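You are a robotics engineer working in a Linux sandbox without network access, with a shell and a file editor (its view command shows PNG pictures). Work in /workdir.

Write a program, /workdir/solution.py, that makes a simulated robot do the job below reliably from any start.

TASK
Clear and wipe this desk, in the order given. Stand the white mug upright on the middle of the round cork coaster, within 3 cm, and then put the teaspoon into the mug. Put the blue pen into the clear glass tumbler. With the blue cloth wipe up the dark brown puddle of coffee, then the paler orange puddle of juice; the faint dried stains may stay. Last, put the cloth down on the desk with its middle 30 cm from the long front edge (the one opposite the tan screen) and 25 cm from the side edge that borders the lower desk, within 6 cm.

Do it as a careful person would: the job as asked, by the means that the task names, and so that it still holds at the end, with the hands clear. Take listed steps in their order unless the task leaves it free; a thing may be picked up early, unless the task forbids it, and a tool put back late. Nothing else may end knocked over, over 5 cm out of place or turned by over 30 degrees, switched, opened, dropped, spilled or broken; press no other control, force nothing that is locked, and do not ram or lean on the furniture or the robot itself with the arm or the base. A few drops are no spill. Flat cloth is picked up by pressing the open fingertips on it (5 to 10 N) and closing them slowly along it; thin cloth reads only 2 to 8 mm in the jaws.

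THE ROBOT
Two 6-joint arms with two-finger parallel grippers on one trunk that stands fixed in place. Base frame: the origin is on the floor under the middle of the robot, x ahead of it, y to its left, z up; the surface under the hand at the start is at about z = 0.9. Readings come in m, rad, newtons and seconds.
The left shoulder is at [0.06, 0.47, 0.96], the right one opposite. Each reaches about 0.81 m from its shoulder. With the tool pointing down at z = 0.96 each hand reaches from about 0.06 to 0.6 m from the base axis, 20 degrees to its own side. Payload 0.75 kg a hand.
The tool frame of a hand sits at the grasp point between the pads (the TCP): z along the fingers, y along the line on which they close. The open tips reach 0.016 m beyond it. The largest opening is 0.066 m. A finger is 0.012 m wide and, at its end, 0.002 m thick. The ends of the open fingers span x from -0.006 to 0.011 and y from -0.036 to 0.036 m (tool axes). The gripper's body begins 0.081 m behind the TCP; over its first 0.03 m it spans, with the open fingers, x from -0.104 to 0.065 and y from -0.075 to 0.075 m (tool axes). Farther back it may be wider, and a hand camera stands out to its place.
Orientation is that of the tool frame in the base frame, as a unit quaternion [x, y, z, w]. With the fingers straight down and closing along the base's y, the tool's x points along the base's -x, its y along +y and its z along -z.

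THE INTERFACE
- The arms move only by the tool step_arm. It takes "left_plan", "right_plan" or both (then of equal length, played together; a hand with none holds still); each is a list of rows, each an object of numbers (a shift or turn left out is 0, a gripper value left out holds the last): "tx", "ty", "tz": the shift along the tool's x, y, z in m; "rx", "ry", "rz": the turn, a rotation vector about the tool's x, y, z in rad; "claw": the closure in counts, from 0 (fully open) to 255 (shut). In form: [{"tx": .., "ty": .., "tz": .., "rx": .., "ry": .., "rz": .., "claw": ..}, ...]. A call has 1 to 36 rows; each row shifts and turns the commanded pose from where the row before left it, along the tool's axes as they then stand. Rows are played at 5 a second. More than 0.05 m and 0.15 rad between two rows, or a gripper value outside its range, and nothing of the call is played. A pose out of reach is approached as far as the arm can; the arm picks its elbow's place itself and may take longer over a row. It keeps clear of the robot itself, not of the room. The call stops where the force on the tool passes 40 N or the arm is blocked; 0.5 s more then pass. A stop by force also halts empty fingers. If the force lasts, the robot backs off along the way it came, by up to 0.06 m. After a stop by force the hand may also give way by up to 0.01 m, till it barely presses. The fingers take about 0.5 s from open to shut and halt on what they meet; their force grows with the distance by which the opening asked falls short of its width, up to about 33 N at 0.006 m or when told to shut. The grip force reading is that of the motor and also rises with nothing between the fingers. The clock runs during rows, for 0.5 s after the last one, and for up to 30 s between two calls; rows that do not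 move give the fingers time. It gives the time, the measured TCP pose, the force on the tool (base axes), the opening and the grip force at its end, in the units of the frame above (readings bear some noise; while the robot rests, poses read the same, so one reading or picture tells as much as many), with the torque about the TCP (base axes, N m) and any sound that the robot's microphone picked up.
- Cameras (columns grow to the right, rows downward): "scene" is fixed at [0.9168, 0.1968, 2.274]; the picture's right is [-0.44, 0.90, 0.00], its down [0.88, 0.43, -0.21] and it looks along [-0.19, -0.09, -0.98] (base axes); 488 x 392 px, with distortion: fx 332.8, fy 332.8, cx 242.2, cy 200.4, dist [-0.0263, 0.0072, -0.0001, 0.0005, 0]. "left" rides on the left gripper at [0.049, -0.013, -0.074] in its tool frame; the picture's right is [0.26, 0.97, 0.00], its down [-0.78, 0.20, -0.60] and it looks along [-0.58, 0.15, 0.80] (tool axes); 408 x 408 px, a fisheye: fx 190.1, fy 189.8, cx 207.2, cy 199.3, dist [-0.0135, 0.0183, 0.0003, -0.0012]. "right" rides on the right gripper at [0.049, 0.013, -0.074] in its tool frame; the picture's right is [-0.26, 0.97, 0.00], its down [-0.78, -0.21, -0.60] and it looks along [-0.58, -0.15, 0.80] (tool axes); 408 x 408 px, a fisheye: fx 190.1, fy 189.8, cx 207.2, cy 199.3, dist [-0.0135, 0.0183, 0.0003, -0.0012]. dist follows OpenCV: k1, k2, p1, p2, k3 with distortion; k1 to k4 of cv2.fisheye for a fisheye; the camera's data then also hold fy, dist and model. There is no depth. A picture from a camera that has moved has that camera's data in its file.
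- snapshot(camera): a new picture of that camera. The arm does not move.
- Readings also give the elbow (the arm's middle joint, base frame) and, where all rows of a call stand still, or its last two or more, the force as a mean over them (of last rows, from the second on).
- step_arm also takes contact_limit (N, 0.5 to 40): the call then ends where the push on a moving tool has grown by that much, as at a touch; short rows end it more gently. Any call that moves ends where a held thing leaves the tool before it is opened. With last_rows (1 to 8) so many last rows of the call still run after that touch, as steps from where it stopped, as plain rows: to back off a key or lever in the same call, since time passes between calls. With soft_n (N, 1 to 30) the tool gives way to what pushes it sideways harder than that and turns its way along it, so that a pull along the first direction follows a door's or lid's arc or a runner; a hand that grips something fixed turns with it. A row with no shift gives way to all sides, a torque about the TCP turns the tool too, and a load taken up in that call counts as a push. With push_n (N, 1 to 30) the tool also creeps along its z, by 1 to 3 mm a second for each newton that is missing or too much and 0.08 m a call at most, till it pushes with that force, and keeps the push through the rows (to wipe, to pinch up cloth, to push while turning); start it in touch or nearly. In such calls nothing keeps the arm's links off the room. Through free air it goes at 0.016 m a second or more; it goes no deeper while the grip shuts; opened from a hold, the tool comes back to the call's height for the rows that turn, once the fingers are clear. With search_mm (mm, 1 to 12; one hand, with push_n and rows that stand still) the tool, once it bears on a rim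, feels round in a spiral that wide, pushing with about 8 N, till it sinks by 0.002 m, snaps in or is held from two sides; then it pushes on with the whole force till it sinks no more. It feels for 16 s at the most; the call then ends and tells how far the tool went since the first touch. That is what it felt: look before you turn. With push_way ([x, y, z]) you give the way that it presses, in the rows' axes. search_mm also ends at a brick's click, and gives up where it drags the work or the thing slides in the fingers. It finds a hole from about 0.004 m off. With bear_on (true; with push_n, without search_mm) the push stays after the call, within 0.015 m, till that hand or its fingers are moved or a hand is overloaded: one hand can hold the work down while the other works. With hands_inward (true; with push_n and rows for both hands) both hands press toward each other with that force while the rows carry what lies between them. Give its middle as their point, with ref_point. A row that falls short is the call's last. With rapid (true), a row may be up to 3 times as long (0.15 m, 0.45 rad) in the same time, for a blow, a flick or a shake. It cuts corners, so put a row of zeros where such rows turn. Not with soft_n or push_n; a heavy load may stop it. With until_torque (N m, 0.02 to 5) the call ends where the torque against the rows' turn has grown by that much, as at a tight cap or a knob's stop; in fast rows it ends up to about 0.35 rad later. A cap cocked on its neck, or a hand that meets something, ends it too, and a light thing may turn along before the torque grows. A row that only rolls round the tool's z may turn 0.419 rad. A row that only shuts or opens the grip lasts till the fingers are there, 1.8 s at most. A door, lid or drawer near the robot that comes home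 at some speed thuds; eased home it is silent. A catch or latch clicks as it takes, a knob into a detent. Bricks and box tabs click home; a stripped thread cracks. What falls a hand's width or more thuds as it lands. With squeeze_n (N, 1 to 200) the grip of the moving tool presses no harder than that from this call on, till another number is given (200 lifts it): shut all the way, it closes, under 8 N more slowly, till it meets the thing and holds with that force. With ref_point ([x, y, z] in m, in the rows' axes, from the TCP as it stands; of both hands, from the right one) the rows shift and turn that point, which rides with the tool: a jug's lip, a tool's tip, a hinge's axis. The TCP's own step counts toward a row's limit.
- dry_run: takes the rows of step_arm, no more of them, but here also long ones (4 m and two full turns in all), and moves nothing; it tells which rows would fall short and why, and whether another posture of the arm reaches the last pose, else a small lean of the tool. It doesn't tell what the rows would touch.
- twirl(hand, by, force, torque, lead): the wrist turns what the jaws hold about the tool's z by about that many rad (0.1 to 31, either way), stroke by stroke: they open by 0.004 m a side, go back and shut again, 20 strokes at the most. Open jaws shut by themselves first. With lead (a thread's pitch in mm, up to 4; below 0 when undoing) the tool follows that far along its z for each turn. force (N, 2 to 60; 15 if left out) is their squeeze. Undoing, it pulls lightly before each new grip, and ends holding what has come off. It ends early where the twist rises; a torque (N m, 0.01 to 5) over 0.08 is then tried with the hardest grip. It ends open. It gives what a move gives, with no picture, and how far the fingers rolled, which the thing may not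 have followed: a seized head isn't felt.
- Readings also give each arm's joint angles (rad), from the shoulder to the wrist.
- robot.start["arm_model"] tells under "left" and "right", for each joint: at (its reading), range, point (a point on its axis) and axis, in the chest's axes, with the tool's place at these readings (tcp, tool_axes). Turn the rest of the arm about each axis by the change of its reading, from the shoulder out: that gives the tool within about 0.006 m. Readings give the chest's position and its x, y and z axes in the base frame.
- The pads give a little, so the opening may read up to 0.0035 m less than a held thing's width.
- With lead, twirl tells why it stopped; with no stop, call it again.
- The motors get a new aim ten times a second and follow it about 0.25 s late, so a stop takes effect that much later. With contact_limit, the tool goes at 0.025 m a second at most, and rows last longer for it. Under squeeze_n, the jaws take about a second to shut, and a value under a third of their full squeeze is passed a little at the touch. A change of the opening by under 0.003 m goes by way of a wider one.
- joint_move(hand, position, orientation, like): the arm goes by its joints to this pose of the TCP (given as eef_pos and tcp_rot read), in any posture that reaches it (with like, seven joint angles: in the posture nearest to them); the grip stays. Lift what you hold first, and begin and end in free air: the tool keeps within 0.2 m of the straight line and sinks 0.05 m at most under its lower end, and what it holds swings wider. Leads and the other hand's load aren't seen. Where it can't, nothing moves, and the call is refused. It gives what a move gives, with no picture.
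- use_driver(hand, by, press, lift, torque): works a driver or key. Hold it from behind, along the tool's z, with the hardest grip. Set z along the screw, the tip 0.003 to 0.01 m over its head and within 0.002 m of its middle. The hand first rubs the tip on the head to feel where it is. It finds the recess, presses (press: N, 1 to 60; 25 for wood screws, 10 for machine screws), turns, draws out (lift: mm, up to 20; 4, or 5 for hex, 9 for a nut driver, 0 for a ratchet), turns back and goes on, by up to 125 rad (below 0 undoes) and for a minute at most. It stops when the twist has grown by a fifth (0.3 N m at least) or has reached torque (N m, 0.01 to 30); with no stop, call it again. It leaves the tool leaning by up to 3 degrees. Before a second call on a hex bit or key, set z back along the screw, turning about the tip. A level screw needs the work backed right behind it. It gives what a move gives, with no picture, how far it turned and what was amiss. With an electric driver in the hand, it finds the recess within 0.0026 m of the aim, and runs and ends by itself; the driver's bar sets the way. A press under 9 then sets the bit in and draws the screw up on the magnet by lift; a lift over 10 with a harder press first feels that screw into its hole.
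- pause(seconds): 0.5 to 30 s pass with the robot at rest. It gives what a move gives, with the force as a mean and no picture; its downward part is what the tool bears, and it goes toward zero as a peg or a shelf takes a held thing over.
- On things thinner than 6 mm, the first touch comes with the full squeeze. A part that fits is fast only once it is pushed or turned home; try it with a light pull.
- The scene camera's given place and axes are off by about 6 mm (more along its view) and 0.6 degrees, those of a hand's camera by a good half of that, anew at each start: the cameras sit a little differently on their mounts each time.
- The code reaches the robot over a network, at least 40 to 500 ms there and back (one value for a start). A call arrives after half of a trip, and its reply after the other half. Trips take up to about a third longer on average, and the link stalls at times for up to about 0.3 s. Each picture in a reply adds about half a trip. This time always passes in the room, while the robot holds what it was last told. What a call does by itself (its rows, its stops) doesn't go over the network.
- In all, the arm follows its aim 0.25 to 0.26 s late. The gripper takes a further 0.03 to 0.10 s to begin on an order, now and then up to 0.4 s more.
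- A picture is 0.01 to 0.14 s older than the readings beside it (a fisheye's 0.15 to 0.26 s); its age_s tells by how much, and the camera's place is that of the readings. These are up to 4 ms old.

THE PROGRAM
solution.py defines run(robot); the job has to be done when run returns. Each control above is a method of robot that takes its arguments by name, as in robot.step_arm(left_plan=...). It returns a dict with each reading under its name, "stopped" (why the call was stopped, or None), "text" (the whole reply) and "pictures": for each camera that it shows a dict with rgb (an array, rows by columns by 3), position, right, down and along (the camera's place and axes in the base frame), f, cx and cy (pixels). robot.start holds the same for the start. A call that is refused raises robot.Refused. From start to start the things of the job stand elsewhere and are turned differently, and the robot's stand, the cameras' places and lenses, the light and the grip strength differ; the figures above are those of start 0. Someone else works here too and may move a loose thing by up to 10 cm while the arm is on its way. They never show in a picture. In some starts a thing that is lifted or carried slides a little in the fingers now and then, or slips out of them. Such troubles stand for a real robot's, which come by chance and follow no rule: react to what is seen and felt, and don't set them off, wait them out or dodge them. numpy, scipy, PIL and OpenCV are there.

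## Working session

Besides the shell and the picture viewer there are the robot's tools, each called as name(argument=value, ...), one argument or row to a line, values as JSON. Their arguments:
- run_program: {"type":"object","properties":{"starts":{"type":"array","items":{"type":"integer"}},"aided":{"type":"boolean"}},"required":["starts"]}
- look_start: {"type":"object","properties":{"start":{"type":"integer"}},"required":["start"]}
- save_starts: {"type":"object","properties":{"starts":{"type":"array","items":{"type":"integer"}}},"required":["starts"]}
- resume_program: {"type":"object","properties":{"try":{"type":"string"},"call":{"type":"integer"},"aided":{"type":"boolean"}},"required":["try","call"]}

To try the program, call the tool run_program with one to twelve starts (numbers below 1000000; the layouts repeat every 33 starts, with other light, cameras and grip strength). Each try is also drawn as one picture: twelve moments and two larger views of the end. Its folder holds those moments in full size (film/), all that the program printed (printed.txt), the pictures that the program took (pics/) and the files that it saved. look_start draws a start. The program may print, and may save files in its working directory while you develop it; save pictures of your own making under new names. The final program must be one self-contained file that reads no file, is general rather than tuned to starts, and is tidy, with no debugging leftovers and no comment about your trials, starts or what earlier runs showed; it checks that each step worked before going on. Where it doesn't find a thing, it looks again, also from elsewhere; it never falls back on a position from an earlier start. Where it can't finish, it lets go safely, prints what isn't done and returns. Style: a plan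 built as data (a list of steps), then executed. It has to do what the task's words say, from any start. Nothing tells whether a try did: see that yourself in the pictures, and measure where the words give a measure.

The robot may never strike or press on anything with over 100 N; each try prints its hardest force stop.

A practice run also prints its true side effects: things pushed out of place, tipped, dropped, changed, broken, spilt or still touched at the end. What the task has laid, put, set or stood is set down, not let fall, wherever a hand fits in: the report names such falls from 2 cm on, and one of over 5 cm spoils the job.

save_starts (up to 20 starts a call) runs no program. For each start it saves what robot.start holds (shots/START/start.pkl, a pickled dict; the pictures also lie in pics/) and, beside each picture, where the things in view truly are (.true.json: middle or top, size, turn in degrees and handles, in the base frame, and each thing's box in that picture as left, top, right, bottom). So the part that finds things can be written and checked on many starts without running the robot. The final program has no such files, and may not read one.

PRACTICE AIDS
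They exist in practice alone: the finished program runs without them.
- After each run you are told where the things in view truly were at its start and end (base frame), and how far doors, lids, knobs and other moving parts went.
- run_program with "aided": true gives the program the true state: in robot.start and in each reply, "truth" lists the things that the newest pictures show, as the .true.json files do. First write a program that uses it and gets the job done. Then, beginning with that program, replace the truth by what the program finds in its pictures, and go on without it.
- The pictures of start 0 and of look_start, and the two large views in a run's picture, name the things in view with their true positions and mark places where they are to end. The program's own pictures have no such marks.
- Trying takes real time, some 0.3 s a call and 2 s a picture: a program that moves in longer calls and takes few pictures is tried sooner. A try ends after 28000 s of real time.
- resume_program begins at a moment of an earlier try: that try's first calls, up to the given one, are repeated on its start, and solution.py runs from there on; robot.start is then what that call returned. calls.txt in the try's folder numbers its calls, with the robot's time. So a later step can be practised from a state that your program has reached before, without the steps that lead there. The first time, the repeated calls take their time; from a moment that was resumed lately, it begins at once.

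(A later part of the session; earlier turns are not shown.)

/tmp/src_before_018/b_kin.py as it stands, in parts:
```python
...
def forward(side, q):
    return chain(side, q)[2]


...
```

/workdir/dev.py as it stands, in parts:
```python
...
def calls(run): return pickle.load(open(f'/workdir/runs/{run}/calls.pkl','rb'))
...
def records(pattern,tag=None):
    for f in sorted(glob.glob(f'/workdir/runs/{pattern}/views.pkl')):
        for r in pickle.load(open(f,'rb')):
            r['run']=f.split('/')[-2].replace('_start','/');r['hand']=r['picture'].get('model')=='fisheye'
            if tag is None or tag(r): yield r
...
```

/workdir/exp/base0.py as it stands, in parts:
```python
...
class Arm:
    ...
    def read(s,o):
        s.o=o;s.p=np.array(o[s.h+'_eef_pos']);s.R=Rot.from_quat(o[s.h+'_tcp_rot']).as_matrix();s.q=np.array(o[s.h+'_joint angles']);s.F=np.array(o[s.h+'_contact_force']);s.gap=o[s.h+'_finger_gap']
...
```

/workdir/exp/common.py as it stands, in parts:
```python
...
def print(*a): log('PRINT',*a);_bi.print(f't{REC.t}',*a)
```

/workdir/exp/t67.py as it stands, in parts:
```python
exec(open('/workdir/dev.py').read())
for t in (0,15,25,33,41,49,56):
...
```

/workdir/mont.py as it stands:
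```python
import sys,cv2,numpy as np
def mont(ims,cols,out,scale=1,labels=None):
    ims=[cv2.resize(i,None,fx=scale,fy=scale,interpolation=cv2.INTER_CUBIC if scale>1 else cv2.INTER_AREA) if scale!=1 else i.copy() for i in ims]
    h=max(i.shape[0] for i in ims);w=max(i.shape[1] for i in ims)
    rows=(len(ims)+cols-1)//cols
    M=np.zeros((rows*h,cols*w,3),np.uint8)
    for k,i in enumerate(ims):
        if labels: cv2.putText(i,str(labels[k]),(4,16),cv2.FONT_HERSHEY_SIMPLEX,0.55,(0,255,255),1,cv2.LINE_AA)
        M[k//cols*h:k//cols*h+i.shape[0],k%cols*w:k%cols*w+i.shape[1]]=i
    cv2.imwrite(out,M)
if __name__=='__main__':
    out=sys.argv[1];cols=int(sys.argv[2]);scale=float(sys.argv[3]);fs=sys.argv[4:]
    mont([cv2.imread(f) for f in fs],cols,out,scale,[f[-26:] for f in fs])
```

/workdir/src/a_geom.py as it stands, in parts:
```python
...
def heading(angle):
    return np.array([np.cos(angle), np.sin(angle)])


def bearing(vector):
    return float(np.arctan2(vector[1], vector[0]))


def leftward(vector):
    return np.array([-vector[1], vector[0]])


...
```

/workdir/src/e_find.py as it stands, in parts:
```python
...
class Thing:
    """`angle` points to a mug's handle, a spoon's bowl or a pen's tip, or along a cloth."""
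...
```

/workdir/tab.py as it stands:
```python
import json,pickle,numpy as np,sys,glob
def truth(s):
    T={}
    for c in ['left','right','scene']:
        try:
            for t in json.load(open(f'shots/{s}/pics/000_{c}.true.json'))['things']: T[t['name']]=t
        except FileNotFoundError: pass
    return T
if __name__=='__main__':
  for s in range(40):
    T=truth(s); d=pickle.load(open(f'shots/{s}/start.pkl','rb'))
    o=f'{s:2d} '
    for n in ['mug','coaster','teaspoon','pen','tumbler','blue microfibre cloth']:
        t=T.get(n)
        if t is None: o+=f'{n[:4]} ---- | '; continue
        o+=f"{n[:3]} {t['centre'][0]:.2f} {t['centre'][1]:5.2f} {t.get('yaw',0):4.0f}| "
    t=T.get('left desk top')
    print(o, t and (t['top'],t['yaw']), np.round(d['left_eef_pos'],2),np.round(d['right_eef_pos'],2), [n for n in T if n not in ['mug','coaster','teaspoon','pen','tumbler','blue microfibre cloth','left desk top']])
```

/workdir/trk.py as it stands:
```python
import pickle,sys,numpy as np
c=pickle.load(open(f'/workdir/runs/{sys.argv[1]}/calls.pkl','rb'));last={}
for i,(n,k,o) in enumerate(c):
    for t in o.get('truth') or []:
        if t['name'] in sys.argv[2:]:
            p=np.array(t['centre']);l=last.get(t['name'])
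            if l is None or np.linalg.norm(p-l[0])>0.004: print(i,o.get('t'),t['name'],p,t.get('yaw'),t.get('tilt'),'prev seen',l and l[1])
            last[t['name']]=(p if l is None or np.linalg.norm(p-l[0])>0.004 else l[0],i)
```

```bash
cd /workdir && cat > exp/settle.py <<'E'
exec(open('/workdir/dev.py').read())
rows=[]
for pat in ('019_*','020_*','021_*'):
  last=None
  for r in records(pat,lambda r:r['load']=='mug' and r['tag'].endswith('take/check_hold/steady_mug/hand_view')):
    side,hp,hR,gp,gR=r['grip']
    if last==(r['run'],tuple(gp)): continue
    last=(r['run'],tuple(gp))
    tool=forward(side,r['arms'][side][0]);t=r['truth']['mug'];m0=Thing(**r['things']['mug']) if 'mug' in r['things'] else None
    tilt=np.degrees(np.arccos(-gR[2,2]));az=bearing(-gR[:,0]) if abs(gR[2,0])<0.01 else bearing(gR[:,2])
    f=heading(az);C=calls(r['run'].replace('/','_start'))
    # true yaw before the grip
    y0=[x for x in records(r['run'].replace('/','_start')) if x['call']<r['call'] and x['load'] is None][-1]['truth']['mug']
    way=np.sign(leftward(f)@(np.array(y0['centre'][:2])-gp[:2]))
    d=np.array(t['centre'][:2])-0.019*heading(np.radians(t['yaw']))-(np.array(y0['centre'][:2])-0.019*heading(np.radians(y0['yaw'])))-(tool.p-gp)[:2]
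    rows.append((pat[:3]=='021',round(tilt),r['run'],way,round(r['arms'][side][1]*1e3,1),'pitch',t['tilt'],'twist',-way*(t['yaw']-y0['yaw']),'fwd',round(d@f*1e3),'in',round(way*d@leftward(f)*1e3),'dz',round((t['centre'][2]-y0['centre'][2]-(tool.p-gp)[2])*1e3)))
for r in sorted(rows): print(*r)
E
python exp/settle.py; python trk.py 021_start91 mug | sed -n 8,40p
```

```text
False 0 019/65 -1.0 3.4 pitch 0 twist 8.0 fwd 5 in -3 dz 3
False 0 020/75 1.0 4.8 pitch 2 twist 2.0 fwd -1 in -1 dz 0
False 15 019/40 -1.0 5.3 pitch 1 twist 3.0 fwd 4 in 2 dz 3
False 15 019/59 -1.0 3.7 pitch 2 twist 7.0 fwd 6 in 0 dz 5
False 15 019/61 -1.0 4.4 pitch 1 twist 2.0 fwd 0 in -2 dz 4
False 15 019/62 -1.0 4.3 pitch 2 twist 11.0 fwd 6 in 0 dz 4
False 15 020/106 -1.0 3.6 pitch 1 twist 7.0 fwd 4 in -1 dz 4
False 25 019/34 -1.0 6.5 pitch 1 twist 1.0 fwd 1 in -1 dz 3
False 25 019/44 -1.0 5.3 pitch 6 twist 7.0 fwd 2 in 3 dz 9
False 25 019/64 -1.0 4.1 pitch 7 twist 13.0 fwd 9 in 1 dz 8
False 25 020/67 -1.0 6.8 pitch 1 twist 5.0 fwd 3 in -3 dz 4
False 25 020/69 -1.0 5.1 pitch 3 twist 7.0 fwd 5 in 0 dz -2
False 25 020/74 -1.0 6.6 pitch 1 twist 8.0 fwd 4 in 0 dz 0
False 25 020/77 -1.0 6.7 pitch 1 twist -1.0 fwd -2 in 2 dz 2
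False 33 019/55 -1.0 6.4 pitch 5 twist 6.0 fwd 6 in 1 dz 3
False 33 019/63 -1.0 7.9 pitch 2 twist -3.0 fwd -1 in 1 dz 4
False 33 020/70 -1.0 6.6 pitch 6 twist 4.0 fwd 4 in 0 dz 8
False 33 020/72 -1.0 7.1 pitch 4 twist 8.0 fwd 7 in 0 dz 2
False 33 020/72 -1.0 7.4 pitch 2 twist 8.0 fwd 5 in 0 dz 2
False 41 020/66 -1.0 6.2 pitch 7 twist 15.0 fwd 9 in 0 dz -1
False 41 020/66 -1.0 6.3 pitch 14 twist 12.0 fwd 14 in -2 dz -1
False 49 019/60 -1.0 8.2 pitch 7 twist 3.0 fwd 7 in 1 dz 3
False 49 020/76 -1.0 7.0 pitch 12 twist 16.0 fwd 16 in -1 dz 4
False 56 019/54 -1.0 7.8 pitch 11 twist 8.0 fwd 12 in 9 dz 3
True 15 021/78 -1.0 3.9 pitch 2 twist 11.0 fwd 6 in 2 dz 8
True 25 021/100 -1.0 5.8 pitch 1 twist 2.0 fwd 1 in -5 dz 1
True 41 021/91 -1.0 6.7 pitch 12 twist 15.0 fwd 15 in 0 dz 1
True 41 021/91 -1.0 7.9 pitch 5 twist 19.0 fwd 10 in -4 dz 0
True 49 021/109 -1.0 8.1 pitch 8 twist 12.0 fwd 12 in -4 dz -2
True 49 021/80 -1.0 8.4 pitch 4 twist 14.0 fwd 9 in -8 dz -1
True 49 021/80 -1.0 8.9 pitch 4 twist 9.0 fwd 5 in -10 dz 1
True 49 021/82 -1.0 6.8 pitch 10 twist 8.0 fwd 10 in -6 dz 1
True 49 021/91 -1.0 6.7 pitch 11 twist 15.0 fwd 15 in -4 dz 3
True 49 021/93 -1.0 4.9 pitch 16 twist 17.0 fwd 21 in -1 dz 7
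True 56 021/68 -1.0 6.0 pitch 13 twist 16.0 fwd 21 in -2 dz -3
True 56 021/68 -1.0 6.9 pitch 8 twist 19.0 fwd 17 in -1 dz -4
True 56 021/71 -1.0 7.4 pitch 8 twist 10.0 fwd 13 in -2 dz 0
True 56 021/79 -1.0 8.7 pitch 6 twist 8.0 fwd 12 in -6 dz -1
True 56 021/86 -1.0 7.4 pitch 6 twist 11.0 fwd 11 in -4 dz 0
True 56 021/87 -1.0 7.2 pitch 9 twist 21.0 fwd 21 in -1 dz 2
56 98.4 mug [ 0.634 -0.132  0.965] -36.0 11 prev seen 55
58 100.1 mug [ 0.634 -0.132  0.96 ] -36.0 12 prev seen 57
61 103.6 mug [ 0.63  -0.113  0.955] -3.0 4 prev seen 60
69 120.6 mug [ 0.632 -0.097  0.954] 12.0 1 prev seen 68
70 121.9 mug [ 0.628 -0.096  0.97 ] 17.0 4 prev seen 69
72 124.5 mug [ 0.629 -0.091  0.976] 26.0 1 prev seen 71
76 127.2 mug [ 0.629 -0.09   0.96 ] 27.0 2 prev seen 75
77 128.0 mug [ 0.629 -0.09   0.954] 27.0 1 prev seen 76
78 129.2 mug [ 0.629 -0.091  0.965] 27.0 2 prev seen 77
79 132.3 mug [ 0.619 -0.114  0.976] -3.0 1 prev seen 78
81 134.2 mug [ 0.623 -0.11   0.966] -2.0 1 prev seen 80
82 135.6 mug [ 0.624 -0.111  0.959] -3.0 1 prev seen 81
86 139.8 mug [ 0.624 -0.11   0.955] -3.0 1 prev seen 85
126 183.1 mug [ 0.622 -0.101  0.954] 1.0 2 prev seen 125
127 184.7 mug [ 0.63  -0.091  0.976] 11.0 11 prev seen 126
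133 189.2 mug [ 0.629 -0.095  0.982] 8.0 11 prev seen 132
137 191.7 mug [ 0.629 -0.096  0.977] 8.0 10 prev seen 136
145 196.9 mug [ 0.658 -0.091  0.979] 7.0 11 prev seen 144
148 199.6 mug [ 0.659 -0.091  0.975] 10.0 9 prev seen 147
149 201.4 mug [ 0.661 -0.09   0.964] 10.0 9 prev seen 148
150 202.3 mug [ 0.662 -0.089  0.96 ] 10.0 9 prev seen 149
154 206.6 mug [ 0.659 -0.078  0.954] 29.0 1 prev seen 153
```

```bash
cd /workdir && cat > exp/stops.py <<'E'
exec(open('/workdir/dev.py').read())
for d in sorted(glob.glob('runs/01[89]_*')+glob.glob('runs/02*')):
    try: C=calls(d[5:])
    except Exception: continue
    o=[]
    for i,(n,k,r) in enumerate(C):
        if r.get('stopped') and 'force' in r['stopped']:
            h='right' if 'right' in r['stopped'] else 'left';o.append(f"#{i}{n[0]}{h[0]} q2={r[h+'_joint angles'][3]:.2f}")
    if o: print(d[5:],*o)
E
python exp/stops.py; grep -E "PLAN|PRINT|take .*grip|GLANCE.*spoon|held spoon" runs/021_start93/log.txt | cut -c1-185 | sed -n 3,40p; python trk.py 021_start93 teaspoon pen
```

```text
018_start44 #98sl q2=0.61 #101jl q2=0.70 #114jl q2=0.50 #116jl q2=0.52 #119jl q2=0.54 #121jl q2=0.54 #126jl q2=0.50 #132jl q2=0.60 #135jl q2=0.61 #138jl q2=0.62 #140jl q2=0.63 #143jl q2=0.66 #145jl q2=0.67
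018_start55 #92sl q2=0.65 #94jl q2=0.68 #106jl q2=0.51 #109jl q2=0.54 #113jl q2=0.59 #118jl q2=0.54 #121jl q2=0.57 #127jl q2=0.48 #135jl q2=0.58 #138jl q2=0.59 #141jl q2=0.61 #143jl q2=0.63 #146jl q2=0.67 #148jl q2=0.68 #195jl q2=0.60 #202jl q2=0.50 #205jl q2=0.52 #207jl q2=0.53 #209jl q2=0.56 #213jl q2=0.52 #221jl q2=0.53 #226jl q2=0.48 #229jl q2=0.51
019_start55 #93sl q2=0.70 #95jl q2=0.73
020_start67 #200sl q2=0.60 #203jl q2=0.62 #204jl q2=0.63 #206jl q2=0.63 #208jl q2=0.65 #209jl q2=0.66 #211jl q2=0.67 #213jl q2=0.68 #214jl q2=0.68 #216jl q2=0.69 #217jl q2=0.70 #219jl q2=0.72 #221jl q2=0.73
020_start77 #96sl q2=0.61 #101jl q2=0.66
021_start68 #122sr q2=0.63 #124jr q2=0.67 #126jr q2=0.73 #127jr q2=0.74
021_start80 #76sr q2=0.84
021_start91 #76sr q2=0.91 #82sr q2=0.71 #84jr q2=0.72 #85jr q2=0.72 #88jr q2=0.74 #90jr q2=0.74
PLANNED spoon relay right cost 1.19 tilt 25 [ 0.89  0.78  0.89 -0.08  1.04  0.19] -> [ 0.97  0.71  1.02 -0.39  1.6   2.04]
   GLANCE hand ['spoon'] {'spoon': (array([ 1, -3]), np.float32(0.68), -2.45)} true [-3  0]
  #85 t141.7 w537 put_into/take right grip (0.0, 4) p [0.475 0.012 0.917] gap 0.0047
       held spoon off [-4 -1  4] {'centre': [0.459, 0.004, 0.97], 'yaw': -140.0, 'tilt': 14, 'foot_top_z': [0.959, 0.981]}
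       held spoon off [-4 -3  1] {'centre': [0.402, -0.101, 0.945], 'yaw': 118.0, 'tilt': 14, 'foot_top_z': [0.934, 0.957]}
       held spoon off [-4 -2  3] {'centre': [0.404, -0.103, 0.918], 'yaw': 118.0, 'tilt': 14, 'foot_top_z': [0.907, 0.929]}
       held spoon off [-4 -2  2] {'centre': [0.404, -0.104, 0.908], 'yaw': 118.0, 'tilt': 14, 'foot_top_z': [0.897, 0.919]}
       held spoon off [-4 -2  2] {'centre': [0.404, -0.104, 0.907], 'yaw': 117.0, 'tilt': 15, 'foot_top_z': [0.896, 0.918]}
       held spoon off [-4 -2  2] {'centre': [0.405, -0.104, 0.907], 'yaw': 118.0, 'tilt': 15, 'foot_top_z': [0.896, 0.918]}
PLANNED spoon insert right cost 0.62 tilt 12 [ 0.64  0.51  1.33  0.22  1.27 -1.45] -> [ 0.9   0.67  1.2  -1.58  0.75 -1.36]
   GLANCE hand ['spoon'] {'spoon': (array([-1,  3]), np.float32(0.9), 2.08)} true [-6 -1]
  #108 t182.5 w660 put_into/take right grip (0.0, 4) p [ 0.432 -0.143  0.918] gap 0.008
       held spoon off [-5 -1  3] {'centre': [0.413, -0.111, 0.979], 'yaw': 117.0, 'tilt': 5, 'foot_top_z': [0.97, 0.988]}
       held spoon off [21  0  4] {'centre': [0.551, -0.044, 1.1], 'yaw': 7.0, 'tilt': 119, 'foot_top_z': [1.035, 1.165]}
       held spoon off [20  0  3] {'centre': [0.609, -0.036, 1.095], 'yaw': 8.0, 'tilt': 120, 'foot_top_z': [1.03, 1.16]}
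       held spoon off [31  4 13] {'centre': [0.622, -0.033, 1.014], 'yaw': 9.0, 'tilt': 136, 'foot_top_z': [0.96, 1.068]}
       held spoon off [39  6 21] {'centre': [0.631, -0.031, 1.006], 'yaw': 9.0, 'tilt': 151, 'foot_top_z': [0.965, 1.047]}
       held spoon off [40  5 23] {'centre': [0.632, -0.032, 1.004], 'yaw': 8.0, 'tilt': 154, 'foot_top_z': [0.966, 1.042]}
       held spoon off [43  5 25] {'centre': [0.634, -0.032, 1.001], 'yaw': 8.0, 'tilt': 157, 'foot_top_z': [0.967, 1.036]}
       held spoon off [42  6 25] {'centre': [0.634, -0.031, 1.001], 'yaw': 8.0, 'tilt': 157, 'foot_top_z': [0.967, 1.035]}
       held spoon off [44  5 27] {'centre': [0.635, -0.032, 1.0], 'yaw': 8.0, 'tilt': 159, 'foot_top_z': [0.968, 1.033]}
       held spoon off [44  5 29] {'centre': [0.636, -0.031, 1.0], 'yaw': 7.0, 'tilt': 161, 'foot_top_z': [0.97, 1.03]}
       held spoon off [79 25 14] {'centre': [0.671, -0.011, 0.98], 'yaw': -29.0, 'tilt': 116, 'foot_top_z': [0.913, 1.047]}
PRINT On the way to the mug: the right arm stopped: stopped in row 1 (right hand): the held thing left the tool; the commanded pose is now the measured one
PLANNED spoon nudge left cost 8.76 tilt 49 [ 0.67  0.79  1.05 -0.44  0.51 -0.44] -> [ 0.83  0.7   1.22 -0.69  0.53 -0.1 ]
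   GLANCE hand ['spoon'] {'spoon': (array([ 3, -3]), np.float32(0.69), -0.48)} true [-5 -2]
PRINT While trying to put the teaspoon into the mug: no way to take the spoon was found
PRINT While trying to put the teaspoon into the mug: no way to take the spoon was found
PRINT While trying to put the teaspoon into the mug: no way to take the spoon was found
PRINT While trying to put the teaspoon into the mug: no way to take the spoon was found
PRINT While trying to put the teaspoon into the mug: no way to take the spoon was found
PRINT Not done: put the teaspoon into the mug; put the pen into the tumbler; wipe up the coffee; wipe up the juice; lay the cloth down at its place
0 0.0 teaspoon [0.47  0.015 0.907] -139.0 0 prev seen None
0 0.0 pen [0.548 0.094 0.905] -42.0 0 prev seen None
86 144.1 teaspoon [0.459 0.004 0.97 ] -140.0 14 prev seen 85
87 149.4 teaspoon [ 0.402 -0.101  0.945] 118.0 14 prev seen 86
88 151.0 teaspoon [ 0.404 -0.103  0.918] 118.0 14 prev seen 87
89 152.7 teaspoon [ 0.404 -0.104  0.908] 118.0 14 prev seen 88
109 184.9 teaspoon [ 0.413 -0.111  0.979] 117.0 5 prev seen 108
110 190.6 teaspoon [ 0.551 -0.044  1.1  ] 7.0 119 prev seen 109
113 193.7 teaspoon [ 0.609 -0.036  1.095] 8.0 120 prev seen 112
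116 197.5 teaspoon [ 0.622 -0.033  1.014] 9.0 136 prev seen 115
117 199.1 teaspoon [ 0.631 -0.031  1.006] 9.0 151 prev seen 116
119 200.9 teaspoon [ 0.634 -0.032  1.001] 8.0 157 prev seen 118
123 204.3 teaspoon [ 0.671 -0.011  0.98 ] -29.0 116 prev seen 122
124 205.1 teaspoon [0.634 0.053 0.908] -29.0 176 prev seen 123
145 243.7 teaspoon [0.606 0.03  0.907] 11.0 161 prev seen 144
145 243.7 pen [0.522 0.071 0.904] -78.0 54 prev seen 144
146 245.6 teaspoon [0.607 0.026 0.908] 13.0 176 prev seen 145
```

View /workdir/runs/021_start93/film.png

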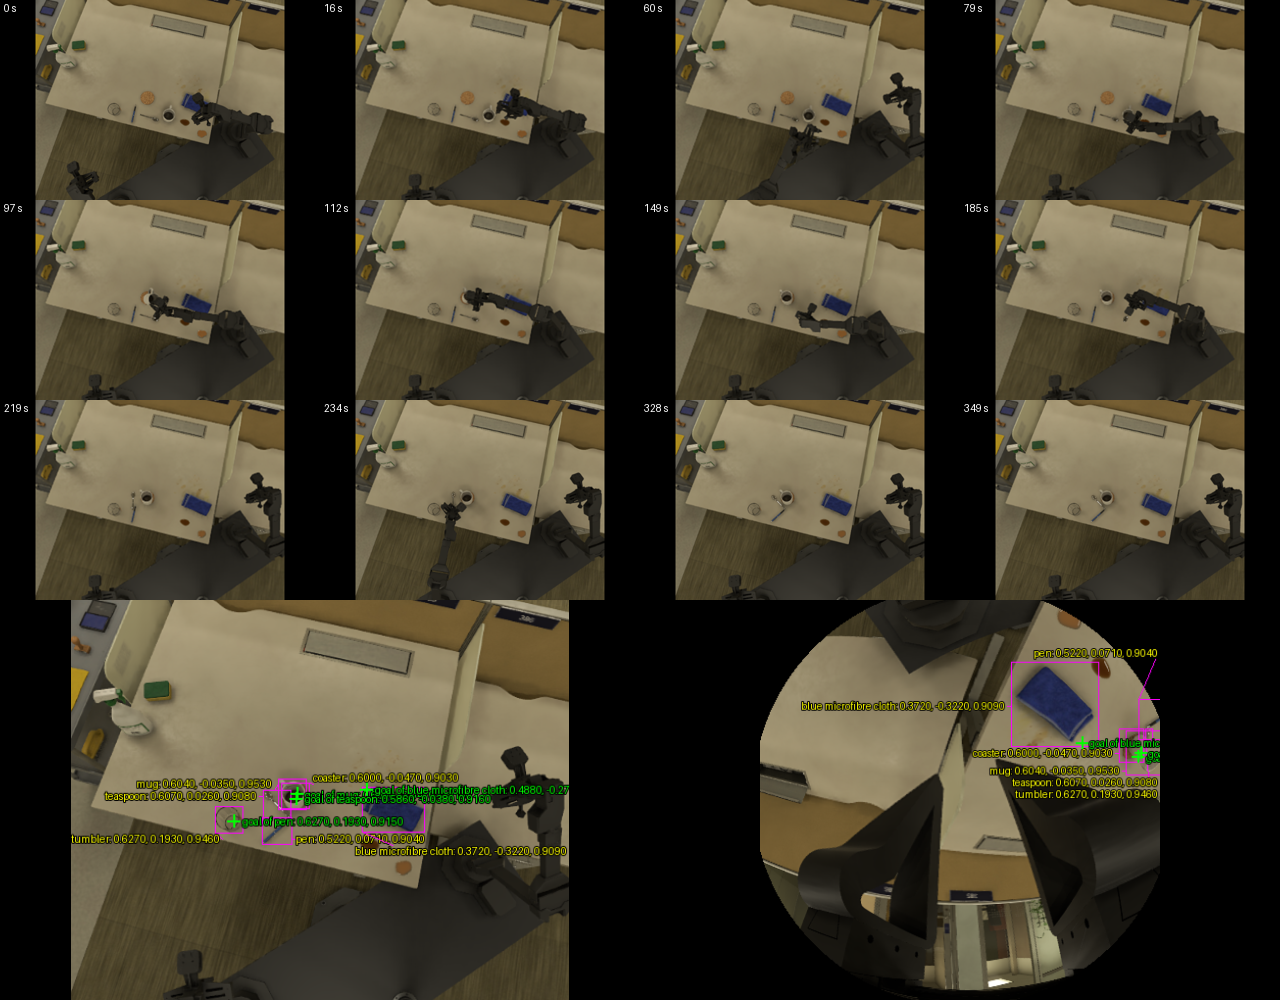

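```bash
cd /workdir && wc -l src/*.py && cat src/i_grips.py
```

```text
   114 src/a_geom.py
    45 src/b_kin.py
   207 src/c_cam.py
    86 src/d_desk.py
   398 src/e_find.py
   200 src/f_arm.py
   156 src/g_calib.py
    79 src/h_room.py
   298 src/i_grips.py
    89 src/i_grips2.py
   204 src/j_cell.py
   371 src/k_skills.py
    67 src/l_plan.py
  2314 total
# ---------------------------------------------------------------------------------------------
# Choosing grips
# ---------------------------------------------------------------------------------------------
MUG_GAP, STICK_GAP = 0.04, 0.04
GRIP_FROM_END = 0.024
CUP_FLOOR = 0.008
EASY, AWKWARD, HOPELESS = 2.2, 3.6, 9.5
STICK_TILTS = tuple(np.radians([-12, 0, 12, 25, 38, 48]))
FINGER_ENDS = finger_points(0.01)
FINGER_EDGES = np.vstack(np.linspace(*np.split(FINGER_TIP, 2), 61))
GLASS_LOAD = np.vstack([at_height(GLASS_RADIUS * circle(8), z) for z in (0, MUG_HEIGHT)])
MUG_LOAD = np.vstack([GLASS_LOAD, [0.078, 0, 0.04]])
STICK_LOAD = np.linspace((-STICK_LENGTH / 2, 0, 0), (STICK_LENGTH / 2, 0, 0), 6)


@dataclass
class Grip:
    """A way to take a thing: the tool's pose, the thing's pose there and in the tool, and the
    tool's poses on the way to where it lets go. A cup is carried `lift` over the desk.
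    A stick's grip serves to "insert" it into its cup, to "relay" it to a spot from which that is
    easy, or only to "nudge" it."""
    side: str
    grasp: Pose
    origin: Pose
    held: Pose
    gap: float
    cost: float
    delivery: tuple = ()
    lift: float = 0.0
    purpose: str = "insert"

    @property
    def rest(self):
        """The tool's pose at which the held thing rests where it was taken."""
        return self.origin @ self.held.inverse()


def strain(room, side, poses, gap, load=None, heavy=False):
    """How awkward these tool poses are for an arm; infinite where one cannot be taken."""
    postures = []
    for pose in poses:
        q = joints_for(side, pose)
        if q is None or not within_limits(q, 0.05) or (postures and np.abs(q - postures[-1]).max() > 1.2):
            return np.inf
        postures.append(q)
    clear = min(room.clearance(side, q, gap, load, touching=True) for q in postures)
    q = np.array(postures)
    awkward = 1.5 * ramp(q[:, 2], 0.9, 0.31) ** 2 + ramp(q[:, 4], 0.6, 0.08) ** 2 + \
        0.5 * ramp(q[:, 4], 1.95, 2.17) + 0.25 * np.abs(q[:, 3]) + 0.04 * np.abs(q[:, 5]) + \
        4 * heavy * ramp(q[:, 2], 0.95, 0.5) ** 2
    failed = sum(norm(pose.p - miss.p) < 0.02 and norm(pose.R - miss.R) < 0.12 for pose in poses for miss in room.misses)
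    return np.inf if clear < 0.008 else awkward.max() + 2 * ramp(clear, 0.03, 0.008) ** 2 + 0.5 * failed


def backed_off(pose, back=0.03, up=0.04):
    return pose.moved(up * UP - back * pose.R[:, 2])


def raised(side, pose, up):
    """The pose so much higher, and drawn in as far as it takes to spare a long arm more stretch."""
    wrist = pose.p - HAND * pose.R[:, 2] - SHOULDER[side]
    most = np.sqrt(max(norm(wrist), 0.565) ** 2 - (wrist[2] + up) ** 2)
    return pose.moved(at_height(unit(wrist[:2]) * min(most - norm(wrist[:2]), 0), up))


def cheapest(grips, deliver):
    """The grip that costs least together with its delivery, or None."""
    best = None
    for grip in sorted((grip for grip in grips if np.isfinite(grip.cost)), key=lambda grip: grip.cost):
        if best and grip.cost >= best.cost:
            break
        cost, delivery = deliver(grip)
        if grip.cost + cost < (best.cost if best else np.inf):
            best = replace(grip, cost=grip.cost + cost, delivery=delivery)
    return best


def upright(thing):
    return Pose(at_height(thing.xy, thing.base), about_z(thing.angle))


@cache
def rim_pinch(tilt, roll):
    """The tool's pose on a rim that runs along x through the origin. The part of the fingers that
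    is below the rim is centred there, and no longer than fits the curve of the wall."""
    R = tool_axes(0.0, tilt, roll)
    edges = FINGER_EDGES @ R.T
    for rim in edges[:, 2].min() + np.arange(0.031, 0.01, -0.0005):
        below = edges[edges[:, 2] < rim, 0]
        if np.ptp(below) < 0.05:
            break
    return Pose(-np.array([(below.min() + below.max()) / 2, 0.0, rim]), R)


def rim_grips(room, side, mug):
    """Pinches of the rim, with one finger inside, away from the handle. The lift is so small that
    a mug which slips lands on its foot."""
    for spot, way, tilt, roll in product(np.radians(np.arange(60, 301, 15)), (1, -1),
                                         np.radians([0, 15, 25, 33, 41, 49, 56]), (0, np.pi)):
        on_mug = Pose(at_height((MUG_RADIUS - MUG_WALL / 2) * heading(spot), MUG_HEIGHT),
                      about_z(spot + way * np.pi / 2)) @ rim_pinch(tilt, roll)
        grasp = upright(mug) @ on_mug
        cost = 0.3 * tilt + tilt ** 3 + 0.1 * roll + 0.6 * ramp(abs(wrap(spot)), 1.9, 1.0)
        cost += strain(room, side, (backed_off(grasp), grasp), MUG_GAP, heavy=True)
        yield Grip(side, grasp, upright(mug), on_mug.inverse(), MUG_GAP, cost, lift=0.018 + 0.005 * ramp(tilt, 0.5, 1.0))


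def stand_on(room, grip, coaster):
    """The cost and the tool's poses for standing the gripped mug on the coaster, with its handle
    out of the cloth's way. Where the arm is too short for that, the mug comes down leaning a little."""
    best, now = (np.inf, ()), bearing(grip.origin.R[:, 0])
    inward = unit(SHOULDER[grip.side][:2] - coaster.xy)
    for lean, turn, short in product((0, 0.1, 0.2), np.radians(np.arange(-75, 76, 15)), (0, 0.006, 0.012)):
        handle = heading(now + turn)
        mug = Thing(coaster.xy - 0.005 * handle + short * inward, now + turn, base=DESK_Z + COASTER_HEIGHT)
        cost = 10 * lean + 0.2 * abs(turn) + 4000 * short ** 2 + \
            ramp(norm(mug.xy + 0.07 * handle - room.desk.cloth_place), 0.12, 0.04)
        if cost < best[0]:
            down = upright(mug).moved(MUG_RADIUS * lean * UP, at_height(lean * leftward(inward), 0)) @ grip.held.inverse()
            poses = (raised(grip.side, down, grip.lift - COASTER_HEIGHT), down)
            cost += strain(room, grip.side, (backed_off(down), *poses), MUG_GAP, grip.held.apply(MUG_LOAD), heavy=True)
            best = min(best, (cost, poses), key=lambda option: option[0])
    return best


def fingertips_at(spot, R):
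    """The tool's pose with these axes and the ends of the fingers on the desk at that spot."""
    pose = Pose(at_height(spot, DESK_Z + 0.005) - R @ (0.004, 0, TIP - 0.005), R)
    return pose.moved((DESK_Z - pose.apply(FINGER_ENDS)[:, 2].min()) * UP)


def stick_grip(room, side, stick, reverse, from_end, tilt, roll, skew=0.0):
    """A grip of a lying stick, so far from its trailing end. Jaws set askew turn it as they shut."""
    ahead, behind = stick.angle + np.pi * reverse, STICK_LENGTH / 2 - from_end
    R = tool_axes(ahead + skew, tilt, roll)
    spot = at_height(stick.xy - behind * heading(ahead), DESK_Z + 0.005)
    grasp = fingertips_at(spot, R)
    taken = Pose(spot + at_height(behind * heading(ahead + skew), 0), about_z(ahead + skew))
    gap = STICK_GAP + (FULL_GAP - STICK_GAP) * ramp(abs(skew), 0.1, 0.7)
    cost = 0.3 * abs(tilt) + 3 * skew ** 2 + ramp(from_end, 0.02, 0.008)
    return Grip(side, grasp, taken, grasp.inverse() @ taken, gap,
                cost + strain(room, side, (backed_off(grasp), grasp), gap))


def insert_into(room, grip, cup):
    """The cost and the tool's poses for standing the gripped stick in a cup: over it and in it."""
    options, toward = [], bearing(cup.xy - SHOULDER[grip.side][:2])
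    for swing, lean, flip in product(np.radians(np.arange(-80, 81, 16)), np.radians([0, -10, 10, -19, 19]),
                                     (0, np.pi)):
        R = about_z(toward + swing) @ about_y(np.pi / 2 - lean) @ about_x(flip)
        way, middle = R[:, 0] / -R[2, 0], at_height(cup.xy, cup.base + 0.06)
        poses = tuple(Pose(middle + way * (middle[2] - z) - R[:, 0] * STICK_LENGTH / 2, R) @ grip.held.inverse()
                      for z in (cup.base + MUG_HEIGHT + 0.02, cup.base + CUP_FLOOR))
        options.append((8 * lean ** 2 + strain(room, grip.side, (*poses, backed_off(poses[1], 0.05, 0.02)),
                                               0.03), poses))
    return min(options, key=lambda option: option[0])


def plan_mug(room, mug, coaster):
    return cheapest([grip for side in SHOULDER for grip in rim_grips(room, side, mug)],
                    lambda grip: stand_on(room, grip, coaster))


def plan_shift(room, tumbler, places):
    """The best grip for standing the tumbler, unturned, at one of these (cost, place)."""
    def deliver(grip):
        options = []
        for cost, xy in places:
            down = grip.rest.moved(at_height(xy - tumbler.xy, 0))
            poses = raised(grip.side, down, grip.lift), down
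            options.append((cost + strain(room, grip.side, (backed_off(down), *poses), MUG_GAP,
                                          grip.held.apply(GLASS_LOAD), heavy=True), poses))
        return min(options, key=lambda option: option[0])

    return cheapest([replace(grip, lift=0.01) for side in SHOULDER for grip in rim_grips(room, side, tumbler)], deliver)


def places_aside(desk, things, name):
    """Free places, with their costs, where the tumbler is less in the way of a stick than now.
    The room near the mug is best left for laying the stick down."""
    shoulder = min(SHOULDER.values(), key=lambda shoulder: norm(shoulder[:2] - things[name].xy))[:2]

    def hindrance(xy):
        return 20 * max(0.16 - min(to_segment(xy, shoulder, end) for end in things[name].ends()), 0)

    now, room, places = things["tumbler"].xy, Room(desk, things, ("tumbler",)), []
    for xy in now + np.vstack([reach * circle(24) for reach in (0.1, 0.14, 0.18, 0.22)]):
        if desk.inset(xy) > 0.06 and room.gaps(at_height([xy], DESK_Z + 0.005))[0] > 0.075 and \
                hindrance(xy) < hindrance(now) - 0.5:
            places.append((hindrance(xy) + 3 * norm(xy - now) + 2 * ramp(norm(xy - things["mug"].xy), 0.35, 0.15), xy))
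    return places


def plan_stick(room, later, stick, cup, either_way, spots):
    """The best grip for getting a stick into a cup, at once or by way of one of the free spots.
    `later` is the room as it will be when the stick is put in."""
    @cache
    def insertion(side, tilt, roll):
        return insert_into(later, stick_grip(later, side, stick, 0, GRIP_FROM_END, tilt, roll), cup)

    def complete(lying, side, reverse, tilt, roll, skew=0.0):
        grip = stick_grip(later, side, lying, reverse, GRIP_FROM_END, tilt, roll, skew)
        cost, delivery = insertion(side, tilt, roll) if np.isfinite(grip.cost) else (0, ())
        return replace(grip, cost=grip.cost + cost, delivery=delivery)

    def cost_of(grip):
        return grip.cost

    ways = (0, 1) if either_way else (0,)
    direct = min((complete(stick, *choice) for choice in product(
        SHOULDER, ways, STICK_TILTS, (0, np.pi), np.radians([0, -15, 15, -30, 30]))), key=cost_of)
    if later is not room and later.gaps(at_height(np.linspace(*stick.ends(), 8), DESK_Z + 0.005)).min() < 0.015:
        direct.cost = np.inf
    if direct.cost < EASY:
        return direct
    holds = sorted(product(SHOULDER, STICK_TILTS, (0, np.pi)), key=lambda hold: insertion(*hold)[0])
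    holds = [hold for side in SHOULDER for hold in [h for h in holds if h[0] == side][:3]
             if np.isfinite(insertion(*hold)[0])]
    layings = sorted(((min((complete(lying, side, 0, tilt, roll).cost for side, tilt, roll in holds),
                           default=np.inf) + 2 * norm(lying.xy - stick.xy), i) for i, lying in enumerate(spots)))

    def lay_down(grip):
        best, reverse = (np.inf, ()), grip.origin.R[:2, 0] @ heading(stick.angle) < 0
        for onward, i in layings:
            if onward >= min(best[0], direct.cost - 0.5):
                break
            for way in ways:
                down = Pose(at_height(spots[i].xy, DESK_Z + 0.005),
                            about_z(spots[i].angle + np.pi * (way + reverse))) @ grip.held.inverse()
                poses = (backed_off(down, 0.01, 0.03), down)
                best = min(best, (onward + 0.5 * strain(room, grip.side, poses, 0.03, grip.held.apply(STICK_LOAD)),
                                  poses), key=lambda option: option[0])
        return best

    def picks(lying, ends=(0.018, 0.04, 0.07), rolls=(0, np.pi), skews=(0, -12, 12, -24, 24)):
        return sorted((stick_grip(room, side, lying, reverse, from_end, *choice) for side, reverse, from_end, *choice
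                       in product(SHOULDER, (0, 1), ends, STICK_TILTS[1:], rolls, np.radians(skews))
                       if either_way or not reverse or from_end > 0.06), key=cost_of)

    def prospect(lying):
        nearest = min(norm(end - shoulder[:2]) for end in lying.ends() for shoulder in SHOULDER.values())
        cramped = ramp(room.gaps(at_height(lying.ends(), DESK_Z + 0.05)).min(), 0.12, 0.0)
        return min(picks(lying, (GRIP_FROM_END,), (0,), (0, -15, 15))[0].cost, 4) + 10 * nearest + cramped

    relay = cheapest(picks(stick)[:12], lay_down)
    if min(direct.cost, relay.cost if relay else np.inf) > AWKWARD and (nudge := plan_nudge(room, stick, prospect)):
        return nudge
    if relay and relay.cost < direct.cost + 1:
        return replace(relay, purpose="relay")
    return direct if np.isfinite(direct.cost) else None


def pushed(stick, at, shift):
    """Where a stick comes to lie when a point so far from its middle is pushed along."""
    spot, angle = stick.xy + at * heading(stick.angle), stick.angle
    for _ in range(8):
        angle += at * (shift / 8) @ leftward(heading(angle)) / (at ** 2 + STICK_LENGTH ** 2 / 12)
    return Thing(spot + shift - at * heading(angle), angle)


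def plan_nudge(room, stick, prospect):
    """A stroke of the shut fingertips that brings a stick to lie where its prospect is better."""
    rng, strokes = np.random.default_rng(0), []
    for _ in range(12000):
        side, sign = rng.choice(list(SHOULDER)), rng.choice((-1, 1))
        at, slant, length, swing, tilt, roll = rng.uniform((-0.05, -0.7, 0.04, -0.5, 0.2, -1.2),
                                                           (0.05, 0.7, 0.09, 0.5, 0.95, 1.2))
        spot, push = stick.xy + at * heading(stick.angle), sign * leftward(heading(stick.angle))
        start = fingertips_at(spot, tool_axes(bearing(spot - SHOULDER[side][:2]) + swing, tilt, roll))
        near = start.apply(FINGER_EDGES)
        start = start.moved(at_height(-push * (((near[near[:, 2] < DESK_Z + 0.01, :2] - spot) @ push).max() + 0.011), 0))
        shift = length * heading(bearing(push) + slant)
        finish, lying = start.moved(at_height(shift + 0.006 * push, 0)), pushed(stick, at, shift)
        cost = strain(room, side, (start, backed_off(start), finish, backed_off(finish, 0.0)), 0.0)
        inset = room.desk.inset(np.array(lying.ends())).min()
        if np.isfinite(cost) and inset > 0.018 and \
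                room.gaps(at_height(np.linspace(*lying.ends(), 8), DESK_Z + 0.005)).min() > 0.012:
            cost = 0.5 * cost + slant ** 2 + prospect(lying) + 1.5 * ramp(inset, 0.04, 0.018)
            strokes.append(Grip(side, start, start, Pose(np.zeros(3), np.eye(3)), 0.0, cost, (finish,), purpose="nudge"))
        if len(strokes) == 70:
            break
    return min(strokes, key=lambda stroke: stroke.cost, default=None)


def free_spots(desk, things, name, vacated):
    """Places where a stick may be laid down: well on the desk, and away from the other things and
    from the tumbler's way back to the place that it has vacated."""
    keep_off = [(thing.outline, 0.03) for thing in things.values() if len(thing.outline)]
    keep_off += [(things[cup].xy[None], 0.1) for cup in ("mug", "tumbler") if cup in things]
    keep_off += [(np.linspace(vacated.xy, things["tumbler"].xy, 3), 0.1)] if vacated else []
    keep_off += [(np.linspace(*things[other].ends(), 8), 0.05) for other in ("pen", "spoon")
                 if other in things and other != name]
    spots = [Thing(desk.place(side, front), angle) for side, front, angle in product(
        np.arange(0.15, 0.9, 0.04), np.arange(0.04, 0.36, 0.04), np.radians(np.arange(0, 360, 20)))]
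    return [spot for spot in spots if desk.inset(np.array(spot.ends())).min() > 0.025 and
            all(to_segment(points, *spot.ends()).min() > apart for points, apart in keep_off)]
```

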